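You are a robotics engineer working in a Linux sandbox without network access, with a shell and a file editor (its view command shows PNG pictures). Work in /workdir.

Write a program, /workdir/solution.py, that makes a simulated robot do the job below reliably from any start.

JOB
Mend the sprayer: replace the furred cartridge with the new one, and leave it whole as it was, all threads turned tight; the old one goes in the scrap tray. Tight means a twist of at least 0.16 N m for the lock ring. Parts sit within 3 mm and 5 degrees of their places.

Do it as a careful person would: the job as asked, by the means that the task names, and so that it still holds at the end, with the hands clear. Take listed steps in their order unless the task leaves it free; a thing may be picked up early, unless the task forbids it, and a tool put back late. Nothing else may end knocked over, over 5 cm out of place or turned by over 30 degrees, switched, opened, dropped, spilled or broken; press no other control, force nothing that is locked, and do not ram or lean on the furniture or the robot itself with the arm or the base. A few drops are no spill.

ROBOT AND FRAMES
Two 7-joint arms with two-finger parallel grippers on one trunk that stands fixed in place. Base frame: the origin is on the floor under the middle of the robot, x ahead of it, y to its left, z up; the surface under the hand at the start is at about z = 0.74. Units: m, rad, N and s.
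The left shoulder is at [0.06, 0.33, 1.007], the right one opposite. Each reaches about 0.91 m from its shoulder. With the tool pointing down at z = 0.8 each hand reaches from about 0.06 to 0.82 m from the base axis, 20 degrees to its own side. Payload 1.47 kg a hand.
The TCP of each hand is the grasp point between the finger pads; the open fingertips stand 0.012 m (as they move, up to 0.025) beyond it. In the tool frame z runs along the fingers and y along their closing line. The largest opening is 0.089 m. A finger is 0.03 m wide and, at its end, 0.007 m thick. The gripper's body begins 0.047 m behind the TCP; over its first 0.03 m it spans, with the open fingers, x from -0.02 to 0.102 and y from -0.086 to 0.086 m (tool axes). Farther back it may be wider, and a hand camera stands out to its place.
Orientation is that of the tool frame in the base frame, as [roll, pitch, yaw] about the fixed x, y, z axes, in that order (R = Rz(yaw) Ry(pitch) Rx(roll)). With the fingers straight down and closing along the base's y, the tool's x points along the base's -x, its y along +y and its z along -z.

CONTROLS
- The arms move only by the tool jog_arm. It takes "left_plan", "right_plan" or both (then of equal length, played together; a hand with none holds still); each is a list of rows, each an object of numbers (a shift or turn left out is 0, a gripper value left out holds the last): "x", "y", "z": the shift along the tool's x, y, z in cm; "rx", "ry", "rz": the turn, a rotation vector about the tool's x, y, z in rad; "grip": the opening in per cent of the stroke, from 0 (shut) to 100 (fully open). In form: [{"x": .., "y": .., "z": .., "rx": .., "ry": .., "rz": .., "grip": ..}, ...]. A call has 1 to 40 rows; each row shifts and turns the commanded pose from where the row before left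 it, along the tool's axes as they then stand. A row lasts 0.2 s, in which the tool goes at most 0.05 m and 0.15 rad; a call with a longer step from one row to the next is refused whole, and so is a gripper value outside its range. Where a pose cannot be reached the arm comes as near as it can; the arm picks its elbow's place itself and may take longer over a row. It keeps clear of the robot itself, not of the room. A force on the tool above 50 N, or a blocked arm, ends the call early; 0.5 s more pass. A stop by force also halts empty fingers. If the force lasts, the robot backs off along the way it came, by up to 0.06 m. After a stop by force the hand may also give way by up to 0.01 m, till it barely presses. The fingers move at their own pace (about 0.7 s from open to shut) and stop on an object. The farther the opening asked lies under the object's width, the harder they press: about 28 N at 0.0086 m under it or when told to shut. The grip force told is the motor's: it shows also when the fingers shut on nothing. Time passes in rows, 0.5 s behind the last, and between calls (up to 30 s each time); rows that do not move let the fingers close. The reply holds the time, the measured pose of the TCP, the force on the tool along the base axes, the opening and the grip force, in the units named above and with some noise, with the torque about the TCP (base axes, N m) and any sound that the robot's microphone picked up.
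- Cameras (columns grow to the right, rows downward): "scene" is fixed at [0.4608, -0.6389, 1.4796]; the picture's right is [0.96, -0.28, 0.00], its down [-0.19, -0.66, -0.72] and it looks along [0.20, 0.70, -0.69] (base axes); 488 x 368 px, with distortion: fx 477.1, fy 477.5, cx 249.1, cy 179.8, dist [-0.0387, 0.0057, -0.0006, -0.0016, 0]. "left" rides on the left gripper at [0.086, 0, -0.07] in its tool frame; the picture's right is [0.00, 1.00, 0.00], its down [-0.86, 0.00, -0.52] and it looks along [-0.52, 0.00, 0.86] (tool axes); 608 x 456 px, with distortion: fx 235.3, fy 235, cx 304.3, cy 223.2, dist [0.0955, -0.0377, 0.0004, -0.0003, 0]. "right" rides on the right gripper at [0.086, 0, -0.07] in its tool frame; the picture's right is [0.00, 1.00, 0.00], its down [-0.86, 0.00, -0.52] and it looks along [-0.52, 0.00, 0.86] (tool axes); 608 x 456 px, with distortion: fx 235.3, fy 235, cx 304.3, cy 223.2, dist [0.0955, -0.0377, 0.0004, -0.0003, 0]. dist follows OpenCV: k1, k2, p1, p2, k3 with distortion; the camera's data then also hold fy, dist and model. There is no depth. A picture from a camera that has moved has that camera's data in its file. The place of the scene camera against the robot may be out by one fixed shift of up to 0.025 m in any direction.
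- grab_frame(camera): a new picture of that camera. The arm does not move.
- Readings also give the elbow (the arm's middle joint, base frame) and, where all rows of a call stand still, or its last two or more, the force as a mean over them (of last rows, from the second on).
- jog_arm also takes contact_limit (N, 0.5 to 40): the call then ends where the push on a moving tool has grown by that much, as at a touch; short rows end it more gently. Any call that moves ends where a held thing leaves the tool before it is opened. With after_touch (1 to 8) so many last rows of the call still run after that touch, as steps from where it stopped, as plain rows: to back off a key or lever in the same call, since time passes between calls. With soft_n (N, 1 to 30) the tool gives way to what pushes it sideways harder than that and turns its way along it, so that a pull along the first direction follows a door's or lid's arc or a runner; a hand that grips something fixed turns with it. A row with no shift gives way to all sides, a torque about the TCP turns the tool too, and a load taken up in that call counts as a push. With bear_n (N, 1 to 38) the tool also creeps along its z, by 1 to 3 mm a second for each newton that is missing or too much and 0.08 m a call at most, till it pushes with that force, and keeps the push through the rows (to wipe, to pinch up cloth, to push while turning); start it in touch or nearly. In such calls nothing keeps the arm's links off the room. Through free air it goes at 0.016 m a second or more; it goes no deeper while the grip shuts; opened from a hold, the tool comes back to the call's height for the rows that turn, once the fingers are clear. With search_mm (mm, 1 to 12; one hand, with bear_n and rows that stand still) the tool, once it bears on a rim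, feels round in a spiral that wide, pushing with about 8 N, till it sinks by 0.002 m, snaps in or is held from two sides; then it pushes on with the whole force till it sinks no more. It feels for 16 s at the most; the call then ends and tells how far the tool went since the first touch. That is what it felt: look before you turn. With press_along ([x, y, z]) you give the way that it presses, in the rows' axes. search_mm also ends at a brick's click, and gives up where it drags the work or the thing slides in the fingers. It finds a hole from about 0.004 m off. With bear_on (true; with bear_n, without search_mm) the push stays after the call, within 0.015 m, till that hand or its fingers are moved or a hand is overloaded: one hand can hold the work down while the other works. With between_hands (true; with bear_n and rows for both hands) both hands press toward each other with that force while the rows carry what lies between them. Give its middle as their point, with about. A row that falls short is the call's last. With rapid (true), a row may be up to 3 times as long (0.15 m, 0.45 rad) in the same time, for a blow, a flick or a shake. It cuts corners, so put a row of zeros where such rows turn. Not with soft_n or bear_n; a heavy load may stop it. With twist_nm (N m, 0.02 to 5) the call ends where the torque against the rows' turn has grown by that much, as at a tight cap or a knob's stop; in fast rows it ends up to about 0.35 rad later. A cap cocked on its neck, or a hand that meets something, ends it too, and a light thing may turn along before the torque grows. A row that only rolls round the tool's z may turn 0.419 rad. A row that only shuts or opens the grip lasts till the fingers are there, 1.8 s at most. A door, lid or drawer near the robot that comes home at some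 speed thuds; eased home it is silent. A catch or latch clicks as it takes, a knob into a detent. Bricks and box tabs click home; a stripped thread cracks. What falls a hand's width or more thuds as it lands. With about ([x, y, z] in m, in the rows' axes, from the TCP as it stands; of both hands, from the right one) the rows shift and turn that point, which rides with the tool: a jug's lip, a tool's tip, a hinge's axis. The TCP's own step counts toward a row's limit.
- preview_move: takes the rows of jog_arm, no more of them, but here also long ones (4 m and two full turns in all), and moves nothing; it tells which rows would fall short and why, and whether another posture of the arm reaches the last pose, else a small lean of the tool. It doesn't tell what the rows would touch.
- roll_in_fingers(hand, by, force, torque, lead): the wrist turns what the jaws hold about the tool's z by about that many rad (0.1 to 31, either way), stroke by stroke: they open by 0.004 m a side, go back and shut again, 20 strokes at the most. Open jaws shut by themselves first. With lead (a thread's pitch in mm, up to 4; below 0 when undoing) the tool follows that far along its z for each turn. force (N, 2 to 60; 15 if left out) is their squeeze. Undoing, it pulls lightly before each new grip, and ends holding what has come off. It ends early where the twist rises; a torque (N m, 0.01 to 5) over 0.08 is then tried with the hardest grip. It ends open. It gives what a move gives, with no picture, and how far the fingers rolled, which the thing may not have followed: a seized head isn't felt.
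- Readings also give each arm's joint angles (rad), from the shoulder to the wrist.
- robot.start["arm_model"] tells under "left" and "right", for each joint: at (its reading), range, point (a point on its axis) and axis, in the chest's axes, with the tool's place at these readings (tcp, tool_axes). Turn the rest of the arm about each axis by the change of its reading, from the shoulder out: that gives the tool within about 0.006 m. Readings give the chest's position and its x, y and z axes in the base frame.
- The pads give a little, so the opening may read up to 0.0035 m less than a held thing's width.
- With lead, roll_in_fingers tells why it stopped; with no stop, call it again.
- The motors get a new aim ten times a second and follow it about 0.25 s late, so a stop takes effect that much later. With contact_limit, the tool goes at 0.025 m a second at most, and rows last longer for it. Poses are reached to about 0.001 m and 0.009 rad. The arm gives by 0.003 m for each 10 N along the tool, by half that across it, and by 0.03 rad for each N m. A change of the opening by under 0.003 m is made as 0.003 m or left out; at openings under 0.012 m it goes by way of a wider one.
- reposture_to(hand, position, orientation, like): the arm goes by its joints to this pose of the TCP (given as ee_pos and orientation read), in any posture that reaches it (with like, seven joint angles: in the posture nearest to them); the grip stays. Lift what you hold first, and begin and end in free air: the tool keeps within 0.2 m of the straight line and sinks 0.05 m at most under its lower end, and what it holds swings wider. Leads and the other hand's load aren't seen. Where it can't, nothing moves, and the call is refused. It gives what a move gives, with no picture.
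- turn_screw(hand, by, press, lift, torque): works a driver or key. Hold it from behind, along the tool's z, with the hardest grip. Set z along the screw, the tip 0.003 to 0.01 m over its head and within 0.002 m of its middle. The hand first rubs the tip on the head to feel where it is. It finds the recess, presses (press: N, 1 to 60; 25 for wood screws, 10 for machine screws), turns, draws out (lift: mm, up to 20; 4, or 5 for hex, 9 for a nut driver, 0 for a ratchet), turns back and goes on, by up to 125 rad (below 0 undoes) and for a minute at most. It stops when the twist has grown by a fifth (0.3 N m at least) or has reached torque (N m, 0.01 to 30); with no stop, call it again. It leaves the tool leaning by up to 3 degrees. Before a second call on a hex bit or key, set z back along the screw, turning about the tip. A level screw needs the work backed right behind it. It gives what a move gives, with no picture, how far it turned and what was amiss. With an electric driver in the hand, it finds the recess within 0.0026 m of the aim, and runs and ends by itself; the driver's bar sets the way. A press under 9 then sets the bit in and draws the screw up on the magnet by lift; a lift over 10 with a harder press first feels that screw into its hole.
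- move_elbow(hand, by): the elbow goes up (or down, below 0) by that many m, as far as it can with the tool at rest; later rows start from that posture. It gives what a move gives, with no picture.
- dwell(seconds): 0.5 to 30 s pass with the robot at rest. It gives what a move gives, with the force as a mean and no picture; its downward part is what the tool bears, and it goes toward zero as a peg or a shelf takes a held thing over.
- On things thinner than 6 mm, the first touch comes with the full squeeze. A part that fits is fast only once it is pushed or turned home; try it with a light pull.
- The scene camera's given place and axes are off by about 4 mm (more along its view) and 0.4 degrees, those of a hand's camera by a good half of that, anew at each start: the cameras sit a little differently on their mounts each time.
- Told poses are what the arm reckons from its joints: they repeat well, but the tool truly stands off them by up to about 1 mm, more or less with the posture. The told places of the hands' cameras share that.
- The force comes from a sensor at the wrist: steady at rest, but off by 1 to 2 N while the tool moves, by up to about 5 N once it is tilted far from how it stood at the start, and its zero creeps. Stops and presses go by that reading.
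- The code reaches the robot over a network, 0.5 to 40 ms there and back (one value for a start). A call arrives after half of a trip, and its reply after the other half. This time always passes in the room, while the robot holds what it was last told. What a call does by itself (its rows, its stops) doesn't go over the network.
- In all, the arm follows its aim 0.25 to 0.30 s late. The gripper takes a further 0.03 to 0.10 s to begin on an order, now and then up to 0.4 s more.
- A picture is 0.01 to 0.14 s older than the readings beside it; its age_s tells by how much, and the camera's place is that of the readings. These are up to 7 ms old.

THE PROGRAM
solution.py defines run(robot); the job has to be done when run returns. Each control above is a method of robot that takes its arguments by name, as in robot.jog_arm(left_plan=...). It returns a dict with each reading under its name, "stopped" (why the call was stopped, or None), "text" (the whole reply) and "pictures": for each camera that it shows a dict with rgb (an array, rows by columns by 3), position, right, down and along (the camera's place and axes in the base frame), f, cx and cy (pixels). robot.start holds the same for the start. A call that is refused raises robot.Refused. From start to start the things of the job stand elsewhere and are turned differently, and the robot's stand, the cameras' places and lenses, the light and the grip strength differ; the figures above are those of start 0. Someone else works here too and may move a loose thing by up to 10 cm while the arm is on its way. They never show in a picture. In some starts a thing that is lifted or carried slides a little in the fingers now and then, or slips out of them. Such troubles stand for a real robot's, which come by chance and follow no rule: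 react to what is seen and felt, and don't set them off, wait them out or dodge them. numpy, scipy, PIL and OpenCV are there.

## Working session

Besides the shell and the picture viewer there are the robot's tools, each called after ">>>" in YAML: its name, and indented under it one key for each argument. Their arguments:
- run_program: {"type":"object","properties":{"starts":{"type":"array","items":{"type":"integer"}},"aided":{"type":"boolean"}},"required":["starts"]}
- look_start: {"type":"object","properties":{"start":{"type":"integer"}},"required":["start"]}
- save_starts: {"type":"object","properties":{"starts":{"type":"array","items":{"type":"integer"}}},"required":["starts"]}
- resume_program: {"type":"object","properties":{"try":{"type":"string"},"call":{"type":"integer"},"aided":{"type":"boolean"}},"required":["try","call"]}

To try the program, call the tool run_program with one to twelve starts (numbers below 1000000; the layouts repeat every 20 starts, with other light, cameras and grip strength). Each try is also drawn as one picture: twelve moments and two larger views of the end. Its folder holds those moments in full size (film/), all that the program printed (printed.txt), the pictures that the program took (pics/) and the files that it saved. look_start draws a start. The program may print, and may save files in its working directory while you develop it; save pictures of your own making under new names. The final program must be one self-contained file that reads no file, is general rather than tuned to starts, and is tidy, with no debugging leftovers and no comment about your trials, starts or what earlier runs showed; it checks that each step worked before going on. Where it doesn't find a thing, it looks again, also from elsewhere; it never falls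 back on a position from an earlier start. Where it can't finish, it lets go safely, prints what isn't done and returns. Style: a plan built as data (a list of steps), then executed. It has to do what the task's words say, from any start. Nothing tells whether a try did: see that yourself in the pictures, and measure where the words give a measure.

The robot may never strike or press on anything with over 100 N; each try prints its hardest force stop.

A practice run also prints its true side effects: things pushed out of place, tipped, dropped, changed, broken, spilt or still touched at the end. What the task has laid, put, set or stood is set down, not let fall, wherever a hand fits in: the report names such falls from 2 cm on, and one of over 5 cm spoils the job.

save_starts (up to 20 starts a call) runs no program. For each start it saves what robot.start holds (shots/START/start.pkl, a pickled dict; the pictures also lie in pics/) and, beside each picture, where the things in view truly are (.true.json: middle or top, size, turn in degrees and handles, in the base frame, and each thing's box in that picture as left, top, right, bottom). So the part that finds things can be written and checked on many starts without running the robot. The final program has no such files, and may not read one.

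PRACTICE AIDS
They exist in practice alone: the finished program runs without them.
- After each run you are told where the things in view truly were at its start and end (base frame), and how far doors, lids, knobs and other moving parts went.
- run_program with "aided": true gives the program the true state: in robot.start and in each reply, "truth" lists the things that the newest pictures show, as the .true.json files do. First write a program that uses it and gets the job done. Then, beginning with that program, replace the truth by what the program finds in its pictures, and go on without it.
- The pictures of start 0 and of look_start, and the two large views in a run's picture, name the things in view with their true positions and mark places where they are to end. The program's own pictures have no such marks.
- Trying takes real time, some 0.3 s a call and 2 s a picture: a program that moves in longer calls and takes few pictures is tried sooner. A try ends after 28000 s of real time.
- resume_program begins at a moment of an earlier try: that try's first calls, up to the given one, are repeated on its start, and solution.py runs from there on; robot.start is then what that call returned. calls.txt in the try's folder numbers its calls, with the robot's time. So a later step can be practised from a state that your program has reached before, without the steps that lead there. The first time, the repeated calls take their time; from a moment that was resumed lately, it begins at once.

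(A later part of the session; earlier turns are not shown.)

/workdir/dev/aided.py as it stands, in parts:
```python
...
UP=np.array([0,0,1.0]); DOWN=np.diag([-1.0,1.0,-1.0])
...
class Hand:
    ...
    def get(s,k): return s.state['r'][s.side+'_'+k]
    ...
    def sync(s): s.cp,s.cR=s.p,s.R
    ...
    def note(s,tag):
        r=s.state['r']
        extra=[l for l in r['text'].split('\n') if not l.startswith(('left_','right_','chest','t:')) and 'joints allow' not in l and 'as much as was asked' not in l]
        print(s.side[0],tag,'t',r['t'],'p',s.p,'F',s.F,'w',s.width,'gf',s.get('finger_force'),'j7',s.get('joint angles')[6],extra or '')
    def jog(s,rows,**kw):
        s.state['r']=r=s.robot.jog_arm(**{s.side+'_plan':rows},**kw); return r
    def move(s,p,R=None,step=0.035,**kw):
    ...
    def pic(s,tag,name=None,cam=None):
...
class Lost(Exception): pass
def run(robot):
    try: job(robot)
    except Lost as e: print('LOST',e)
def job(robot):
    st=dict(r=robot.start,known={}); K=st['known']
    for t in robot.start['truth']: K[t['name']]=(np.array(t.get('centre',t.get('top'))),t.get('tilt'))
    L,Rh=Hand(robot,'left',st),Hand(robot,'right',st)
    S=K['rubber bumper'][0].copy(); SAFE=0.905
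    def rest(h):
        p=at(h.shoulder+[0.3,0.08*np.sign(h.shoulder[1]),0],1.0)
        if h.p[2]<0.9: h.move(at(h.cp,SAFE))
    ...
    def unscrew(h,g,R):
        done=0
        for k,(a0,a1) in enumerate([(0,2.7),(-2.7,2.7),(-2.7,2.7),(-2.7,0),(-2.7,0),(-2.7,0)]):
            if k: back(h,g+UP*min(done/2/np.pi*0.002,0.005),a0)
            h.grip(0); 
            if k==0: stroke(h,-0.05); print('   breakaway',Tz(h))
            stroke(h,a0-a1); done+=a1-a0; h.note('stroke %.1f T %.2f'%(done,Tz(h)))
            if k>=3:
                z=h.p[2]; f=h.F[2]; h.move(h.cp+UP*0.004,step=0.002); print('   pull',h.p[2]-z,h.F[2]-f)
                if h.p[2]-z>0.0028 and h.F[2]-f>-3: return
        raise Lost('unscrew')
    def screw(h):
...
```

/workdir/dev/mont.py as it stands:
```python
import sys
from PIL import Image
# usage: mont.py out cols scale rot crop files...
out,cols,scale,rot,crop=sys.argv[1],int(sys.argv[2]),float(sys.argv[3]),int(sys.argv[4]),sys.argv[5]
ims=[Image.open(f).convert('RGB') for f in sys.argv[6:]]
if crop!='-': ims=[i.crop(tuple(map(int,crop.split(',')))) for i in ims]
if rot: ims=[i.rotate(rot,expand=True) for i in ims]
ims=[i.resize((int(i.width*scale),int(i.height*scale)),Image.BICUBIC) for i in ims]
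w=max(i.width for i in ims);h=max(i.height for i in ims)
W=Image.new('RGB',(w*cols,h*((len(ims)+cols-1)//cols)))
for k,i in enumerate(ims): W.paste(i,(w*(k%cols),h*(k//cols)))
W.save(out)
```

View /workdir/pics/v1.png

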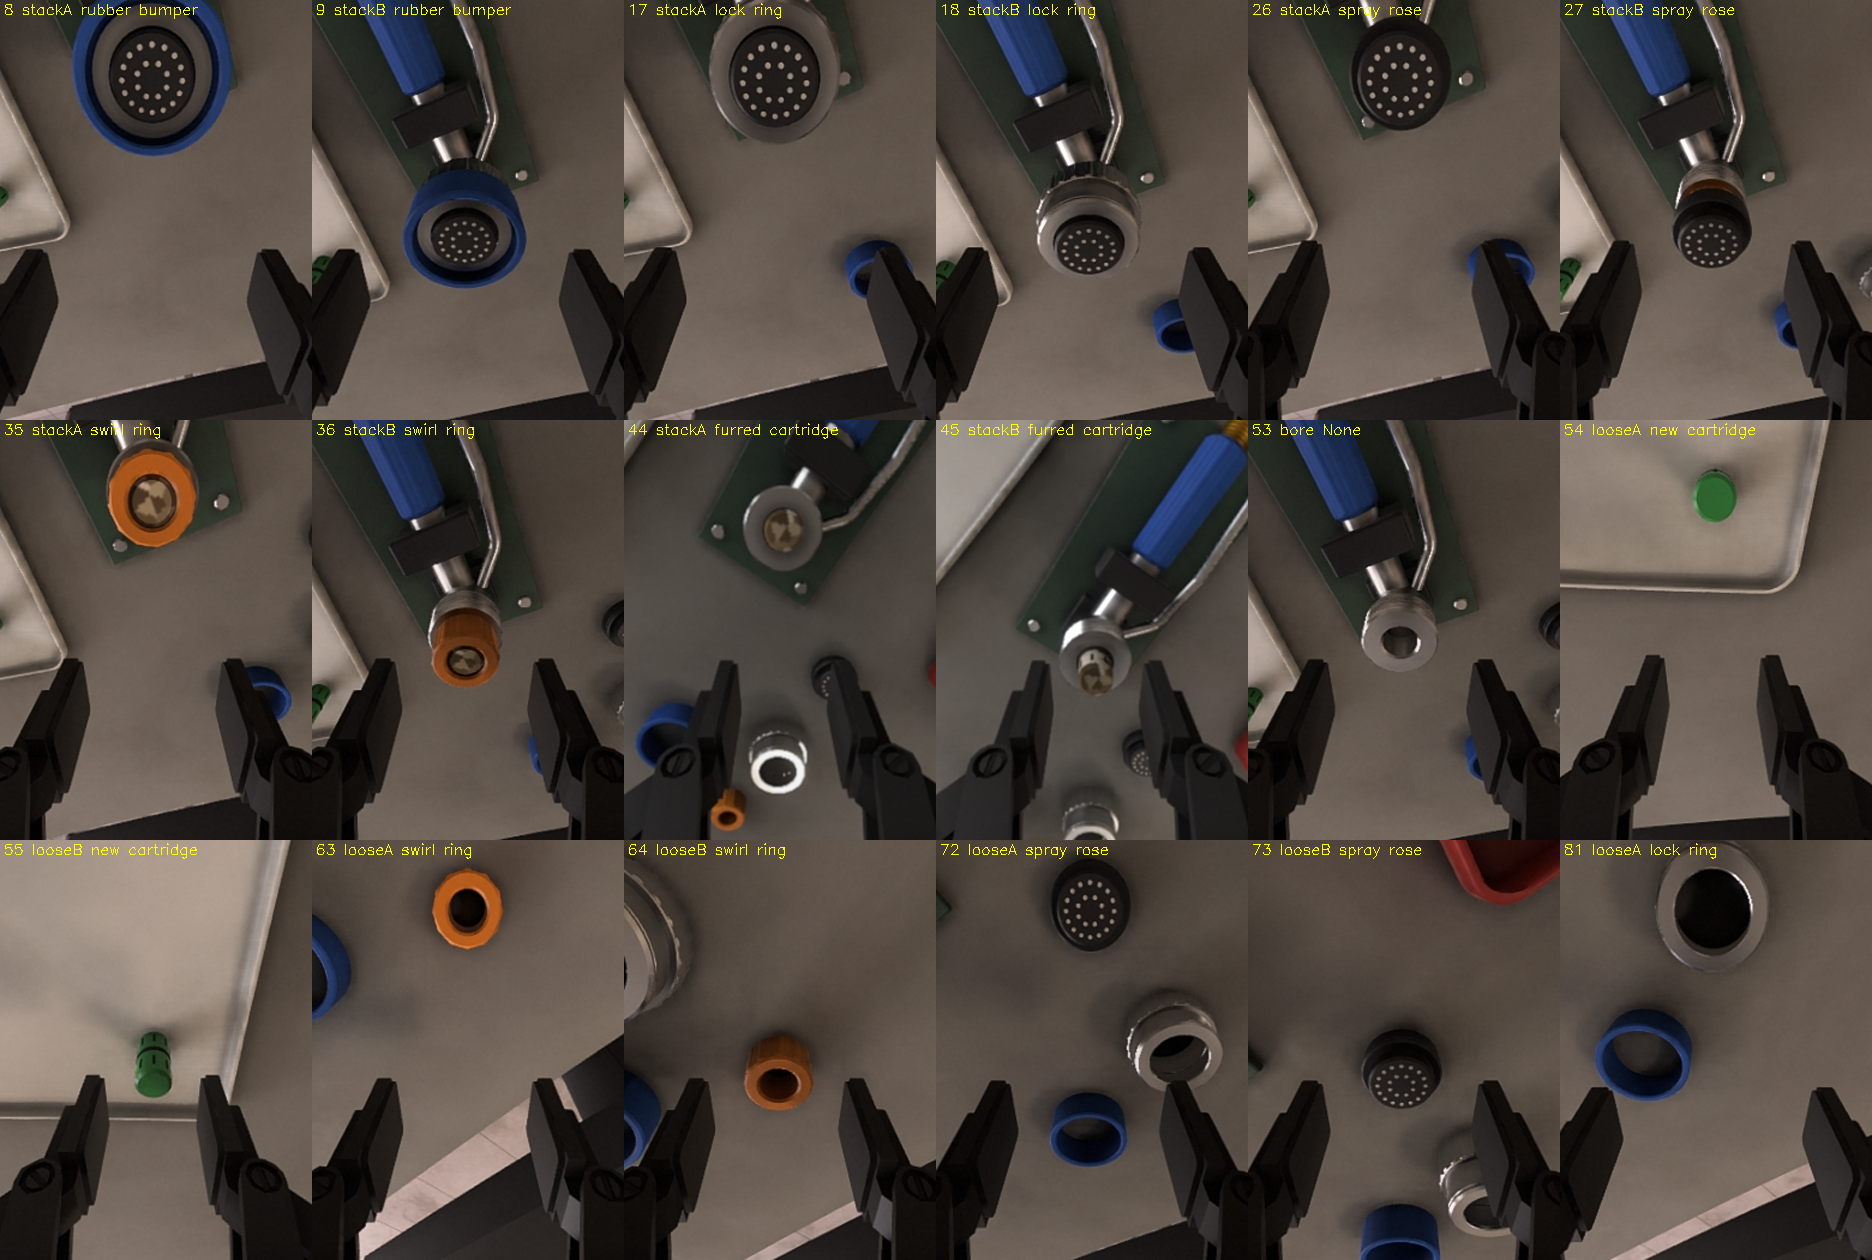

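View /workdir/pics/v.png

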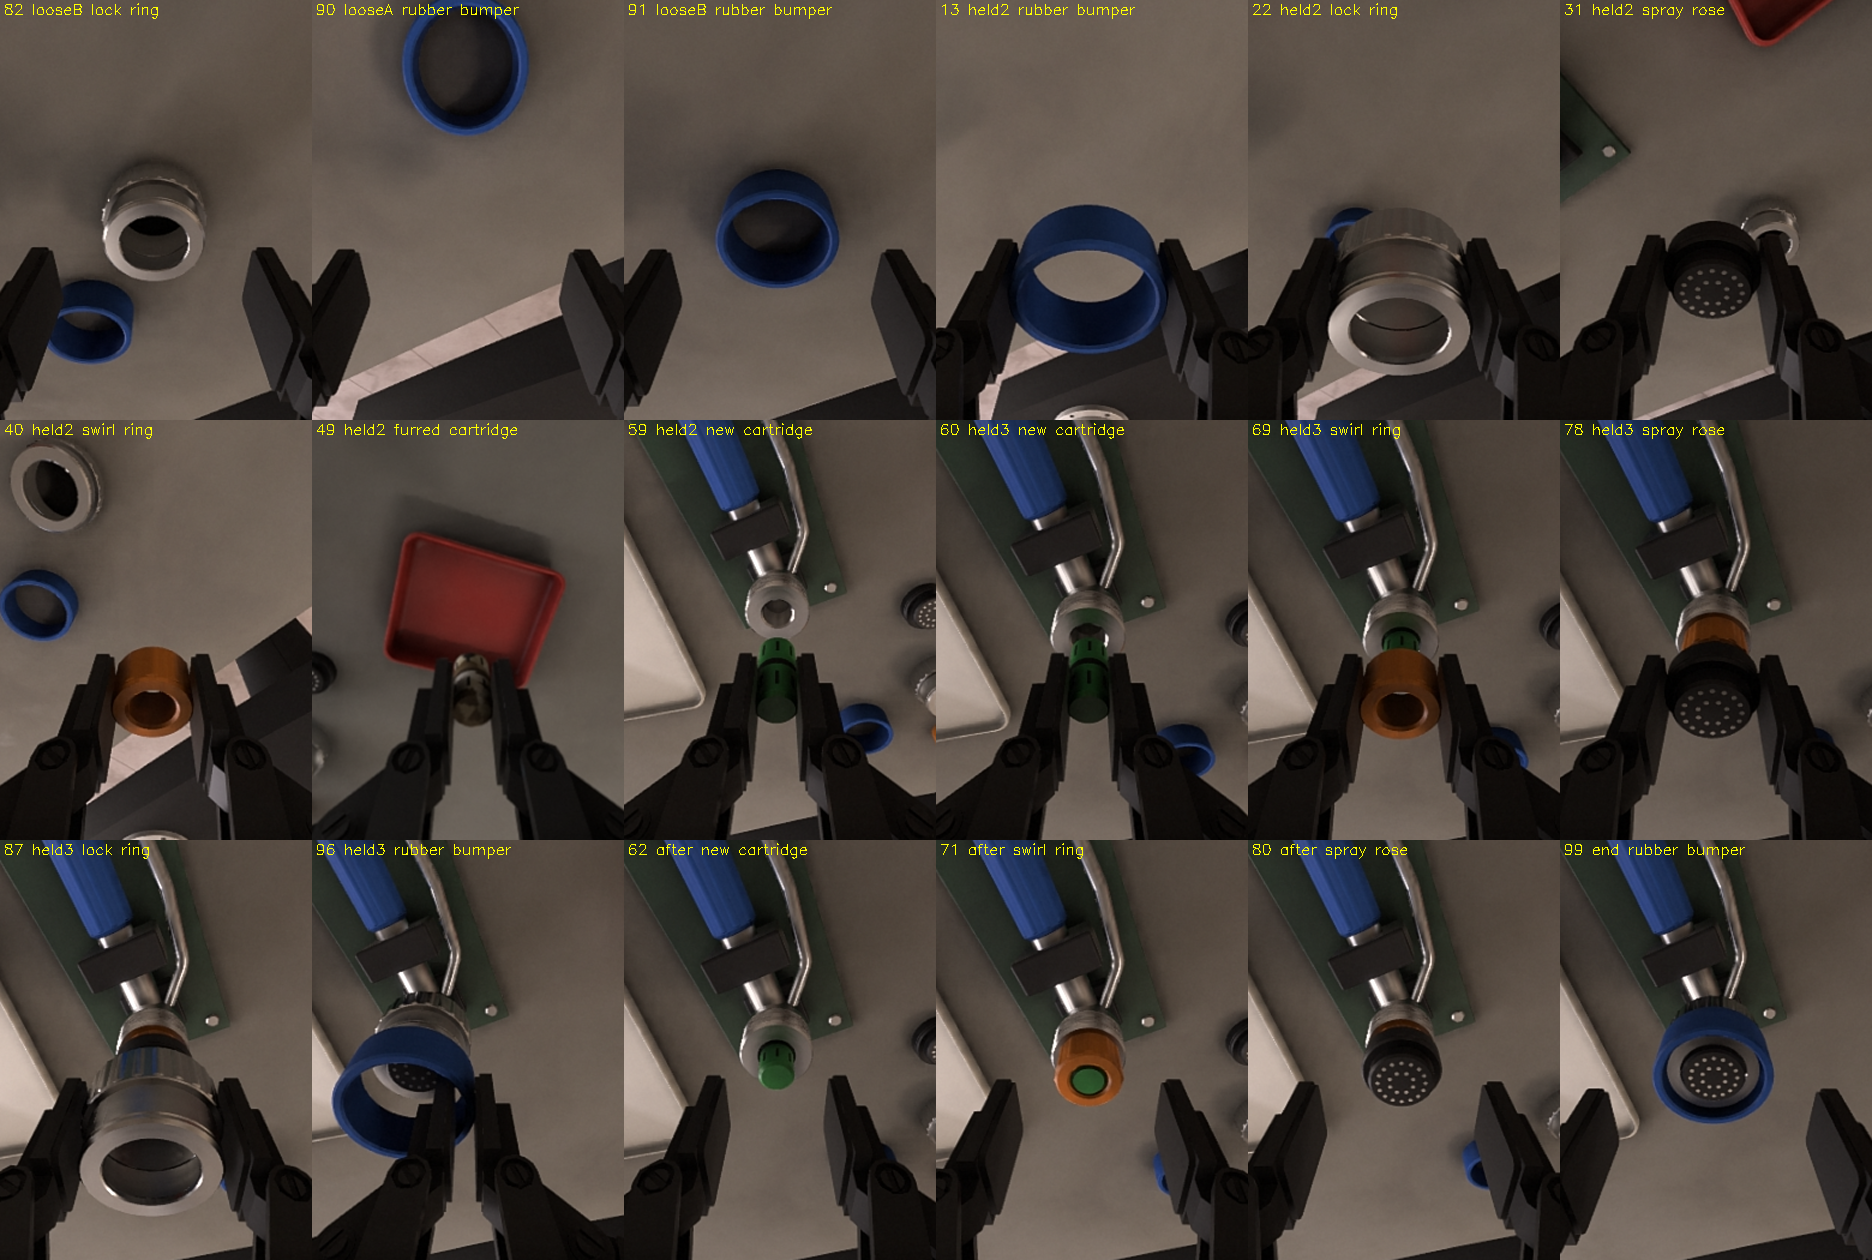

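```bash
cd /workdir && cat runs/013_start7/printed.txt | cut -c1-200; cut -c1-150 runs/013_start7/calls.txt | tail -45
```

```text
work right 0.6439484481265526 0.625428880048196
    held0 rubber bumper t 45.6 in hand [ 0.0129  1.5846 12.1975] tilt 0 w 0.0588 24.7
r heard t 47.1 p [ 0.6698 -0.0196  0.9046] F [0.1 0.  0.3] w 0.0588 gf 24.8 j7 -0.068 ['heard: pop']
    held1 rubber bumper t 47.1 in hand [ 0.459   1.8101 11.5962] tilt 0 w 0.0588 24.8
    held2 rubber bumper t 49.6 in hand [-0.5312  1.1936 12.5009] tilt 0 w 0.0588 24.5
    held3 rubber bumper t 51.0 in hand [ 0.2641  1.2065 12.1969] tilt 0 w 0.0588 25.1
r STOP [ 0.46   -0.0398  0.76  ] t 54.1 p [ 0.4597 -0.0394  0.7644] F [-0.6  0.1  0.8] w 0.0588 gf 24.1 j7 -0.079 
r down rubber bumper 0.4 t 54.1 p [ 0.4597 -0.0394  0.7644] F [-0.6  0.1  0.8] w 0.0588 gf 24.1 j7 -0.079 
    held4 rubber bumper t 54.1 in hand [ 0.7057  1.2779 12.3967] tilt 0 w 0.0588 24.1
   breakaway -0.29
r stroke 2.7 T -0.04 t 73.5 p [ 0.6683 -0.0191  0.835 ] F [-6.   0.6  4.4] w 0.0556 gf 27.5 j7 -2.628 
r stroke 8.1 T -0.02 t 94.5 p [ 0.6687 -0.019   0.8368] F [-7.5 -0.6  5. ] w 0.0553 gf 27.8 j7 -2.573 
r stroke 13.5 T -0.02 t 116.0 p [ 0.6686 -0.0189  0.8376] F [-5.1  0.9  3.8] w 0.0556 gf 27.5 j7 -2.562 
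r stroke 16.2 T 0.01 t 134.2 p [ 0.6683 -0.0193  0.8385] F [-4.1  0.3  1.8] w 0.056 gf 27.9 j7 -0.035 
   pull 0.0015999999999999348 -3.3
r stroke 18.9 T -0.02 t 149.3 p [ 0.6689 -0.0192  0.8393] F [-3.8  2.   2.8] w 0.056 gf 27.8 j7 -0.038 
   pull 0.00039999999999995595 -4.3
r stroke 21.6 T -0.01 t 164.4 p [ 0.6687 -0.019   0.8396] F [-4.2  0.5  2.6] w 0.0556 gf 27.5 j7 -0.033 
   pull 0.0007000000000000339 -4.1
LOST unscrew
51 64.1 s grab_frame
52 65.1 s jog_arm
53 65.9 s jog_arm
54 66.7 s jog_arm
55 66.7 s grab_frame
56 68.4 s jog_arm
57 69.2 s jog_arm
58 73.5 s jog_arm
59 74.9 s jog_arm
60 83.3 s jog_arm
61 84.1 s jog_arm
62 84.8 s jog_arm
63 86.5 s jog_arm
64 94.5 s jog_arm
65 95.9 s jog_arm
66 104.3 s jog_arm
67 105.0 s jog_arm
68 105.8 s jog_arm
69 106.6 s jog_arm
70 108.1 s jog_arm
71 116.0 s jog_arm
72 117.4 s jog_arm
73 125.8 s jog_arm
74 126.6 s jog_arm
75 127.3 s jog_arm
76 128.1 s jog_arm
77 129.8 s jog_arm
78 134.2 s jog_arm
79 135.3 s jog_arm
80 136.3 s jog_arm
81 140.9 s jog_arm
82 141.7 s jog_arm
83 142.4 s jog_arm
84 143.2 s jog_arm
85 144.9 s jog_arm
86 149.3 s jog_arm
87 150.4 s jog_arm
88 151.4 s jog_arm
89 156.2 s jog_arm
90 157.0 s jog_arm
91 157.8 s jog_arm
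92 158.5 s jog_arm
93 160.0 s jog_arm
94 164.4 s jog_arm
95 165.6 s jog_arm
```

```bash
cd /workdir && python3 - <<'E'
s=open('dev/aided.py').read()
head=s[:s.index("PARTS={")]
open('dev/head.py','w').write(head)
open('solution.py','w').write(head+'''
def run(robot):
    st=dict(r=robot.start,known={})
    h=Hand.__new__(Hand); h.robot,h.side,h.state=robot,'right',st; h.shoulder=np.array([0.06,-0.33,1.007]); h.sign=-1; h.stroke=0.0887; h.sync()
    h.note('start'); T=h.pic('x'); print(T.get('lock ring'))
    for i in range(8):
        h.jog([dict(z=-0.15)]); h.note('pull %d T %s'%(i,h.get('ft_torque')))
        if h.F[2]<-15: break
    T=h.pic('x'); print(T.get('lock ring'),T.get('spray rose'))
''')
E
```

```text
(no output)
```

>>> resume_program:
  try: "013_start7"
  call: 78
  aided: true

```text
start 7: the program ran to its end; ended at 140 s after 10 calls; force stops 0; side effects: spray lock is still touched; picture: runs/014_start7/film.png
truly, at the start (base frame, m): new cartridge middle [0.613, 0.191, 0.764], turned -114.0 degrees; spray rose middle [0.67, -0.02, 0.84], turned -90.0 degrees; lock ring middle [0.67, -0.02, 0.827], turned -90.0 degrees; rubber bumper middle [0.67, -0.02, 0.84], turned -90.0 degrees; spray scrap top [0.69, -0.26, 0.744], turned -90.0 degrees; scrap tray middle [0.69, -0.26, 0.755], turned -90.0 degrees
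truly, at the end (base frame, m): new cartridge middle [0.613, 0.191, 0.764], turned -114.0 degrees; spray rose middle [0.672, -0.021, 0.84], turned -90.0 degrees; lock ring middle [0.672, -0.02, 0.843], turned 118.0 degrees; rubber bumper middle [0.461, -0.04, 0.752], turned -81.0 degrees; spray scrap top [0.69, -0.26, 0.744], turned -90.0 degrees; scrap tray middle [0.69, -0.26, 0.755], turned -90.0 degrees; white parts tray middle [0.704, 0.238, 0.746], turned -114.0 degrees; sprayer leaflet middle [0.983, -0.058, 0.873], turned -90.0 degrees
r start t 134.2 p [ 0.6682 -0.0191  0.8384] F [-4.1  0.3  1.8] w 0.056 gf 27.6 j7 -0.035 
{'name': 'lock ring', 'centre': [0.67, -0.02, 0.832], 'size': [0.056, 0.056, 0.037], 'yaw': 118.0, 'tilt': 0, 'foot_top_z': [0.813, 0.851]}
r pull 0 T [0.01, 0.1, 0.0] t 135.0 p [ 0.6682 -0.0192  0.8384] F [-3.3  1.6 -0.7] w 0.056 gf 27.9 j7 -0.037 
r pull 1 T [0.02, 0.06, 0.0] t 135.8 p [ 0.6681 -0.0192  0.8388] F [-2.4  0.9 -1.5] w 0.056 gf 27.7 j7 -0.035 
r pull 2 T [-0.02, 0.06, 0.02] t 136.6 p [ 0.6691 -0.0197  0.8423] F [-1.7  0.9 -0.5] w 0.056 gf 27.5 j7 -0.033 
r pull 3 T [-0.05, 0.03, 0.0] t 137.3 p [ 0.67   -0.0203  0.8434] F [-1.   0.7 -0.7] w 0.056 gf 27.9 j7 -0.033 
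r pull 4 T [-0.06, -0.01, 0.0] t 138.1 p [ 0.67   -0.0199  0.8447] F [-0.1  0.4 -1. ] w 0.056 gf 27.7 j7 -0.033 
r pull 5 T [-0.04, 0.03, 0.0] t 138.8 p [ 0.67   -0.0199  0.8467] F [ 0.   0.3 -1.2] w 0.056 gf 27.8 j7 -0.033 
r pull 6 T [-0.05, 0.01, 0.0] t 139.6 p [ 0.6702 -0.02    0.8477] F [-0.2  0.3 -1.1] w 0.056 gf 27.8 j7 -0.033 
r pull 7 T [-0.05, -0.02, 0.0] t 140.4 p [ 0.6703 -0.0199  0.8497] F [-0.2  0.4 -1.3] w 0.056 gf 28.0 j7 -0.033 
   MOVED lock ring [ 0.67  -0.02   0.832] [ 0.672 -0.02   0.843] 1 t 140.4 hand [ 0.6703 -0.0199  0.8497]
{'name': 'lock ring', 'centre': [0.672, -0.02, 0.843], 'size': [0.056, 0.056, 0.037], 'yaw': 118.0, 'tilt': 1, 'foot_top_z': [0.824, 0.862]} {'name': 'spray rose', 'centre': [0.672, -0.021, 0.84], 'size': [0.041, 0.041, 0.02], 'yaw': -90.0, 'tilt': 0, 'foot_top_z': [0.83, 0.85]}
```

```bash
cd /workdir && python3 - <<'E'
s=open('dev/aided.py').read()
old=s[s.index("                z=h.p[2]; f=h.F[2]; h.move(h.cp+UP*0.004"):s.index("        raise Lost('unscrew')")]
new='''                z=h.p[2]; f=h.F[2]; r=h.move(h.cp+UP*0.012,step=0.002,contact_limit=10); print('   pull',h.p[2]-z,h.F[2]-f)
                if h.p[2]-z>0.007: return
'''
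s=s.replace(old,new)
open('dev/aided.py','w').write(s); open('solution.py','w').write(s)
E
python3 dev/mont.py pics/v.png 4 0.8 0 - $(for i in 1 3 5 7 9 11; do echo shots/$i/pics/*left.png shots/$i/pics/*right.png; done)
```

```text
(no output)
```

View /workdir/pics/v.png

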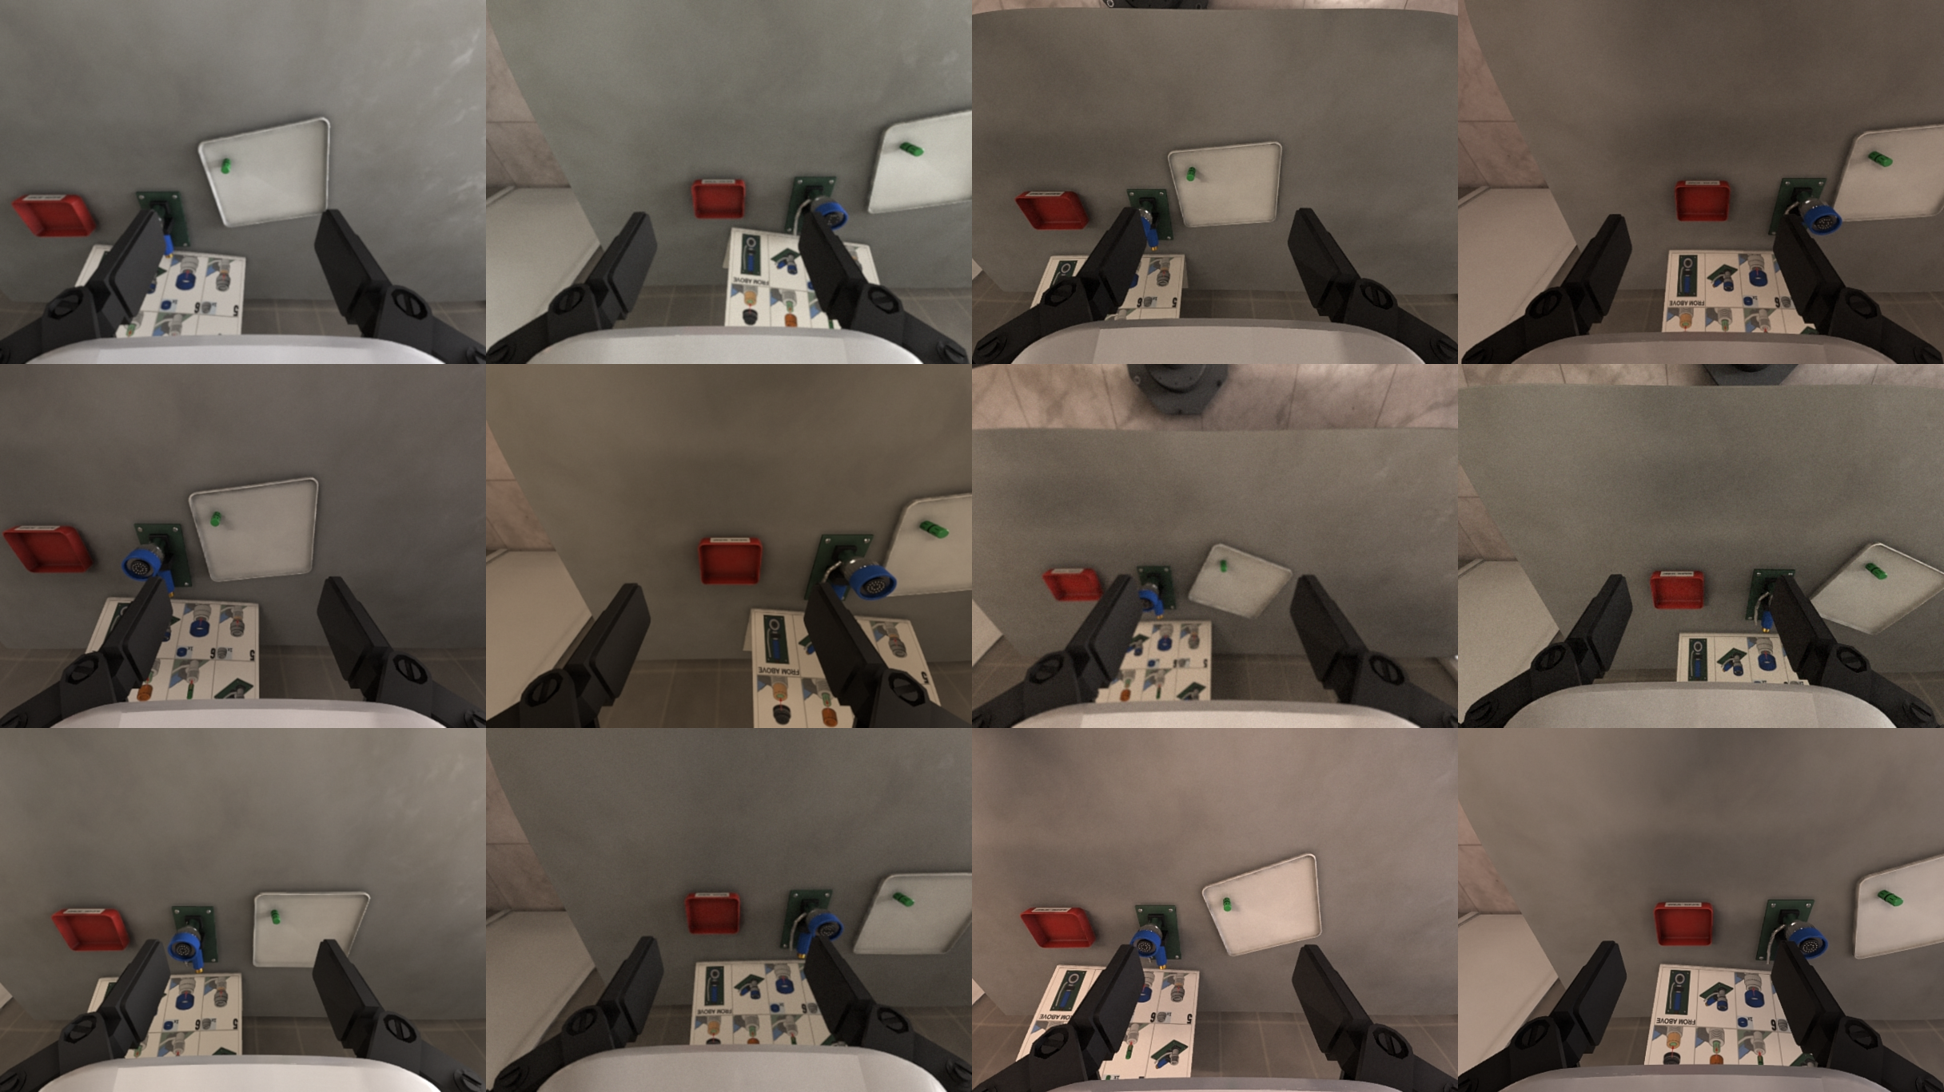

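>>> run_program:
  starts: [1,3,4,5,6,7,8,9,10,11,12,13]
  aided: true

```text
start 1: the program ran to its end; ended at 441 s after 336 calls; force stops 0; side effects: none; picture: runs/015_start1/film.png
truly, at the start (base frame, m): new cartridge middle [0.5, 0.196, 0.764], turned -78.0 degrees; spray rose middle [0.62, 0.03, 0.84], turned -90.0 degrees; lock ring middle [0.62, 0.03, 0.827], turned -90.0 degrees; rubber bumper middle [0.62, 0.03, 0.84], turned -90.0 degrees; spray scrap top [0.64, -0.21, 0.744], turned -90.0 degrees; white parts tray middle [0.548, 0.287, 0.746], turned -78.0 degrees; scrap tray middle [0.64, -0.21, 0.755], turned -90.0 degrees
truly, at the end (base frame, m): spray rose middle [0.619, 0.03, 0.84], turned -90.0 degrees; lock ring middle [0.62, 0.03, 0.827], turned -52.0 degrees; rubber bumper middle [0.62, 0.03, 0.84], turned -89.0 degrees; furred cartridge middle [0.641, -0.211, 0.764], turned -111.0 degrees; spray scrap top [0.64, -0.21, 0.744], turned -90.0 degrees; white parts tray middle [0.548, 0.287, 0.746], turned -78.0 degrees; scrap tray middle [0.64, -0.21, 0.755], turned -90.0 degrees
 15.9987] tilt 0 w 0.0409 26.2
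l down spray rose 0.6 t 300.0 p [0.621  0.0292 0.8566] F [-1.2 -0.5  5.2] w 0.0409 gf 25.4 j7 0.08 
    held4 spray rose t 300.0 in hand [-0.4609 -0.6953 16.5983] tilt 0 w 0.0409 25.4
   placed spray rose (array([0.621, 0.03 , 0.84 ]), 0)
    held0 lock ring t 313.9 in hand [0.3881 0.3421 6.4986] tilt 0 w 0.0552 25.4
    held1 lock ring t 316.7 in hand [-0.0457  0.0701  5.8003] tilt 0 w 0.0552 25.7
    held2 lock ring t 319.2 in hand [0.2529 0.4318 6.6   ] tilt 0 w 0.0552 25.3
    held3 lock ring t 320.2 in hand [ 0.5968 -0.2029  6.5979] tilt 0 w 0.0552 26.0
l down lock ring 4.8 t 327.8 p [0.6196 0.0302 0.8378] F [-0.9  1.3  4.3] w 0.0552 gf 25.3 j7 0.086 
    held4 lock ring t 327.8 in hand [0.418  0.0189 5.8021] tilt 0 w 0.0552 25.3
l stroke 2.5 T 0.04 None t 332.7 p [0.62   0.0303 0.8372] F [-1.3  1.1  4.1] w 0.0552 gf 25.9 j7 -2.405 
l stroke 7.5 T 0.03 None t 354.5 p [0.6207 0.0301 0.8357] F [2.7 0.5 0.4] w 0.056 gf 25.5 j7 -2.421 
l stroke 12.4 T 0.03 None t 377.9 p [0.62   0.0301 0.8347] F [ 2.4 -0.6  0. ] w 0.056 gf 25.8 j7 -2.424 
l stroke 14.2 T -0.12 stopped in row 15 (left hand): the torque grew by the amount asked; the commanded pose is now the measured one t 394.6 p [0.62   0.0304 0.8339] F [0.7 0.4 0.1] w 0.0557 gf 25.5 j7 0.827 ['stopped in row 15 (left hand): the torque grew by the amount asked; the commanded pose is now the measured one']
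   T 0.16 0.799
   T 0.18 0.766
   T 0.21 0.73
   T 0.23 0.691
   T 0.26 0.656
   placed lock ring (array([0.62 , 0.03 , 0.827]), 0)
    held0 rubber bumper t 414.6 in hand [  0.1222 -25.3033  27.26  ] tilt 0 w 0.0087 25.7
    held1 rubber bumper t 417.1 in hand [  0.3198 -24.9401  26.761 ] tilt 1 w 0.0087 25.9
    held2 rubber bumper t 419.6 in hand [  0.3726 -24.4791  27.0601] tilt 1 w 0.0087 25.6
    held3 rubber bumper t 420.6 in hand [  0.2517 -25.2371  26.6596] tilt 1 w 0.0087 26.0
l down rubber bumper 9.0 t 424.0 p [0.6078 0.008  0.8765] F [-0.3  0.   0.4] w 0.0087 gf 25.4 j7 0.113 
    held4 rubber bumper t 424.0 in hand [  0.3631 -25.1966  26.4592] tilt 1 w 0.0087 25.4
   placed rubber bumper (array([0.62 , 0.03 , 0.842]), 0)
l press t 432.0 p [0.6196 0.0292 0.8746] F [ 0.1 -0.2 23.6] w 0.0493 gf 6.0 j7 0.082 ['heard: snap']
l STOP [0.6196 0.0292 0.89  ] t 433.3 p [0.6181 0.0303 0.8753] F [-0.2 -0.1  1.3] w 0.0468 gf 0.0 j7 0.08 ['stopped in row 1 (left hand): the held thing left the tool; the commanded pose is now the measured one']
(array([0.62, 0.03, 0.84]), 0)

start 3: the program ran to its end; ended at 433 s after 345 calls; force stops 0; side effects: none; picture: runs/015_start3/film.png
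truly, at the start (base frame, m): new cartridge middle [0.52, 0.203, 0.764], turned -84.0 degrees; spray rose middle [0.62, 0.08, 0.84], turned -90.0 degrees; lock ring middle [0.62, 0.08, 0.827], turned -90.0 degrees; rubber bumper middle [0.62, 0.08, 0.84], turned -90.0 degrees; spray scrap top [0.64, -0.16, 0.744], turned -90.0 degrees; scrap tray middle [0.64, -0.16, 0.755], turned -90.0 degrees; white parts tray middle [0.577, 0.289, 0.746], turned -84.0 degrees
truly, at the end (base frame, m): spray rose middle [0.621, 0.08, 0.84], turned -90.0 degrees; lock ring middle [0.62, 0.08, 0.827], turned -54.0 degrees; rubber bumper middle [0.62, 0.08, 0.84], turned -90.0 degrees; furred cartridge middle [0.641, -0.16, 0.764], turned -110.0 degrees; spray scrap top [0.64, -0.16, 0.744], turned -90.0 degrees; white parts tray middle [0.577, 0.289, 0.746], turned -84.0 degrees
    held4 spray rose t 294.3 in hand [ 0.5604  0.5248 15.2997] tilt 0 w 0.0404 27.4
   placed spray rose (array([0.621, 0.079, 0.84 ]), 0)
    held0 lock ring t 306.6 in hand [0.7008 0.1667 5.3001] tilt 0 w 0.0552 27.7
    held1 lock ring t 309.1 in hand [ 0.6444 -0.1895  5.3999] tilt 0 w 0.0552 28.1
    held2 lock ring t 311.6 in hand [ 0.5007 -0.3051  5.7023] tilt 0 w 0.0552 28.2
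    held3 lock ring t 313.1 in hand [0.0917 0.73   5.899 ] tilt 0 w 0.0552 27.5
l STOP [0.6202 0.0809 0.833 ] t 320.8 p [0.6195 0.0807 0.8377] F [-0.5 -0.2  0. ] w 0.0552 gf 27.6 j7 -0.124 
l down lock ring 4.7 t 320.8 p [0.6195 0.0807 0.8377] F [-0.5 -0.2  0. ] w 0.0552 gf 27.6 j7 -0.124 
    held4 lock ring t 320.8 in hand [0.7424 0.4436 5.6993] tilt 0 w 0.0552 27.6
l stroke 2.5 T 0.03 None t 325.2 p [0.6199 0.0804 0.837 ] F [-0.6 -0.5 -2.6] w 0.0552 gf 27.5 j7 -2.604 
l stroke 7.4 T -0.02 None t 348.5 p [0.6195 0.0806 0.8351] F [ 1.7 -1.7 -3.8] w 0.0556 gf 27.8 j7 -2.601 
l stroke 12.4 T 0.04 None t 371.6 p [0.6192 0.0806 0.8341] F [ 3.2 -2.4 -0.3] w 0.056 gf 28.3 j7 -2.59 
l stroke 14.1 T -0.13 stopped in row 15 (left hand): the torque grew by the amount asked; the commanded pose is now the measured one t 388.7 p [0.6203 0.0808 0.8344] F [0.  0.3 0.2] w 0.056 gf 27.5 j7 0.663 ['stopped in row 15 (left hand): the torque grew by the amount asked; the commanded pose is now the measured one']
   T 0.19 0.635
   T 0.2 0.599
   T 0.22 0.565
   T 0.22 0.532
   T 0.25 0.494
   T 0.29 0.461
   placed lock ring (array([0.62 , 0.08 , 0.827]), 0)
    held0 rubber bumper t 407.6 in hand [  0.6923 -24.704   26.5101] tilt 1 w 0.0092 28.1
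    held1 rubber bumper t 409.9 in hand [  0.6923 -24.7039  26.7101] tilt 1 w 0.0092 27.8
    held2 rubber bumper t 412.4 in hand [  0.8761 -24.4899  26.961 ] tilt 1 w 0.0092 27.9
    held3 rubber bumper t 413.2 in hand [  0.0577 -24.4551  26.6857] tilt 1 w 0.0092 27.7
l down rubber bumper 8.6 t 417.3 p [0.6099 0.0576 0.8761] F [-0.6  0.5 -0.7] w 0.0092 gf 28.2 j7 -0.035 
    held4 rubber bumper t 417.3 in hand [  0.1621 -24.6143  27.0608] tilt 1 w 0.0092 28.2
   placed rubber bumper (array([0.62 , 0.08 , 0.842]), 0)
l press t 425.4 p [0.6203 0.0802 0.8743] F [-1.1  0.5 23.1] w 0.0496 gf 6.3 j7 -0.084 ['heard: snap']
l STOP [0.6203 0.0802 0.89  ] t 426.6 p [0.618  0.0811 0.8753] F [0.2 0.1 1.1] w 0.0476 gf 0.3 j7 -0.082 ['stopped in row 1 (left hand): the held thing left the tool; the commanded pose is now the measured one']
(array([0.62, 0.08, 0.84]), 0)

start 4: the program ran to its end; ended at 431 s after 335 calls; force stops 0; side effects: none; picture: runs/015_start4/film.png
truly, at the start (base frame, m): new cartridge middle [0.54, 0.255, 0.764], turned -71.0 degrees; spray rose middle [0.57, 0.13, 0.84], turned -90.0 degrees; lock ring middle [0.57, 0.13, 0.827], turned -90.0 degrees; rubber bumper middle [0.57, 0.13, 0.84], turned -90.0 degrees; spray scrap top [0.59, -0.11, 0.744], turned -90.0 degrees; white parts tray middle [0.576, 0.352, 0.746], turned -71.0 degrees; scrap tray middle [0.59, -0.11, 0.755], turned -90.0 degrees
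truly, at the end (base frame, m): spray rose middle [0.569, 0.13, 0.84], turned -90.0 degrees; lock ring middle [0.57, 0.13, 0.827], turned -50.0 degrees; rubber bumper middle [0.57, 0.13, 0.84], turned -90.0 degrees; furred cartridge middle [0.591, -0.111, 0.764], turned -109.0 degrees; spray scrap top [0.59, -0.11, 0.744], turned -90.0 degrees; white parts tray middle [0.576, 0.352, 0.746], turned -71.0 degrees
  held4 spray rose t 285.1 in hand [ 0.9516  0.0712 16.1018] tilt 0 w 0.0405 26.3
   placed spray rose (array([0.571, 0.13 , 0.84 ]), 0)
    held0 lock ring t 298.3 in hand [0.5598 0.1538 5.8003] tilt 0 w 0.0552 26.0
    held1 lock ring t 301.7 in hand [0.2826 0.0008 6.3   ] tilt 0 w 0.0552 26.0
    held2 lock ring t 305.0 in hand [0.4738 0.4241 6.5035] tilt 0 w 0.0552 25.6
    held3 lock ring t 305.9 in hand [-0.1878  0.6227  6.599 ] tilt 0 w 0.0552 25.6
l STOP [0.5704 0.1307 0.833 ] t 312.9 p [0.5705 0.1305 0.8379] F [-0.3  0.4  0.1] w 0.0552 gf 25.1 j7 -0.066 
l down lock ring 4.9 t 312.9 p [0.5705 0.1305 0.8379] F [-0.3  0.4  0.1] w 0.0552 gf 25.1 j7 -0.066 
    held4 lock ring t 312.9 in hand [-0.2795  0.646   5.9004] tilt 0 w 0.0552 25.1
l stroke 2.5 T 0.03 None t 318.9 p [0.5697 0.1306 0.837 ] F [-2.4 -0.4 -2.1] w 0.0552 gf 24.9 j7 -2.59 
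l stroke 7.6 T -0.01 None t 341.3 p [0.5702 0.1306 0.8354] F [ 1.9 -0.7 -4.6] w 0.0557 gf 25.1 j7 -2.59 
l stroke 12.6 T -0.03 None t 364.3 p [0.5704 0.1305 0.8342] F [ 0.9  0.4 -2.3] w 0.0561 gf 25.7 j7 -2.581 
l stroke 14.4 T -0.14 stopped in row 15 (left hand): the torque grew by the amount asked; the commanded pose is now the measured one t 383.1 p [0.5695 0.1302 0.8333] F [-0.8 -0.3 -0.1] w 0.0557 gf 26.1 j7 0.733 ['stopped in row 15 (left hand): the torque grew by the amount asked; the commanded pose is now the measured one']
   T 0.15 0.703
   T 0.17 0.665
   T 0.2 0.625
   T 0.23 0.592
   T 0.24 0.555
   T 0.27 0.52
   placed lock ring (array([0.57 , 0.13 , 0.827]), 0)
    held0 rubber bumper t 402.5 in hand [  0.076  -24.839   28.0896] tilt 0 w 0.0092 26.2
    held1 rubber bumper t 405.0 in hand [ -0.1686 -24.1632  27.4867] tilt 0 w 0.0092 26.1
    held2 rubber bumper t 407.6 in hand [ -0.1016 -24.3896  27.4612] tilt 0 w 0.0092 25.9
    held3 rubber bumper t 408.4 in hand [ -0.1685 -24.0743  27.7613] tilt 0 w 0.0092 25.8
l down rubber bumper 8.6 t 411.9 p [0.5611 0.1074 0.8761] F [ 0.3  0.4 -0.1] w 0.0092 gf 26.5 j7 0.005 
    held4 rubber bumper t 411.9 in hand [ -0.0533 -24.3324  27.0612] tilt 0 w 0.0092 26.5
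   placed rubber bumper (array([0.57 , 0.13 , 0.842]), 0)
l press t 421.3 p [0.5703 0.1296 0.8744] F [-1.3  0.6 24.1] w 0.0495 gf 6.7 j7 -0.04 ['heard: snap']
l STOP [0.5703 0.1296 0.89  ] t 422.6 p [0.5667 0.1313 0.8754] F [0.7 0.2 0.8] w 0.0469 gf 0.6 j7 -0.038 ['stopped in row 1 (left hand): the held thing left the tool; the commanded pose is now the measured one']
(array([0.57, 0.13, 0.84]), 0)

start 5: the program ran to its end; ended at 441 s after 341 calls; force stops 0; side effects: none; picture: runs/015_start5/film.png
truly, at the start (base frame, m): new cartridge middle [0.507, 0.114, 0.764], turned -83.0 degrees; spray rose middle [0.57, -0.02, 0.84], turned -90.0 degrees; lock ring middle [0.57, -0.02, 0.827], turned -90.0 degrees; rubber bumper middle [0.57, -0.02, 0.84], turned -90.0 degrees; spray scrap top [0.59, -0.26, 0.744], turned -90.0 degrees; scrap tray middle [0.59, -0.26, 0.755], turned -90.0 degrees; white parts tray middle [0.562, 0.201, 0.746], turned -83.0 degrees
truly, at the end (base frame, m): spray rose middle [0.57, -0.02, 0.84], turned -89.0 degrees; lock ring middle [0.57, -0.02, 0.827], turned -51.0 degrees; rubber bumper middle [0.57, -0.02, 0.84], turned -86.0 degrees; furred cartridge middle [0.589, -0.26, 0.764], turned -111.0 degrees; spray scrap top [0.59, -0.26, 0.744], turned -90.0 degrees; scrap tray middle [0.59, -0.26, 0.755], turned -90.0 degrees; white parts tray middle [0.562, 0.201, 0.746], turned -83.0 degrees
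297.7 p [ 0.5703 -0.0203  0.8561] F [-0.4  1.3  6.2] w 0.0405 gf 27.2 j7 0.093 
    held4 spray rose t 297.7 in hand [-0.4493 -0.0708 16.0992] tilt 0 w 0.0405 27.2
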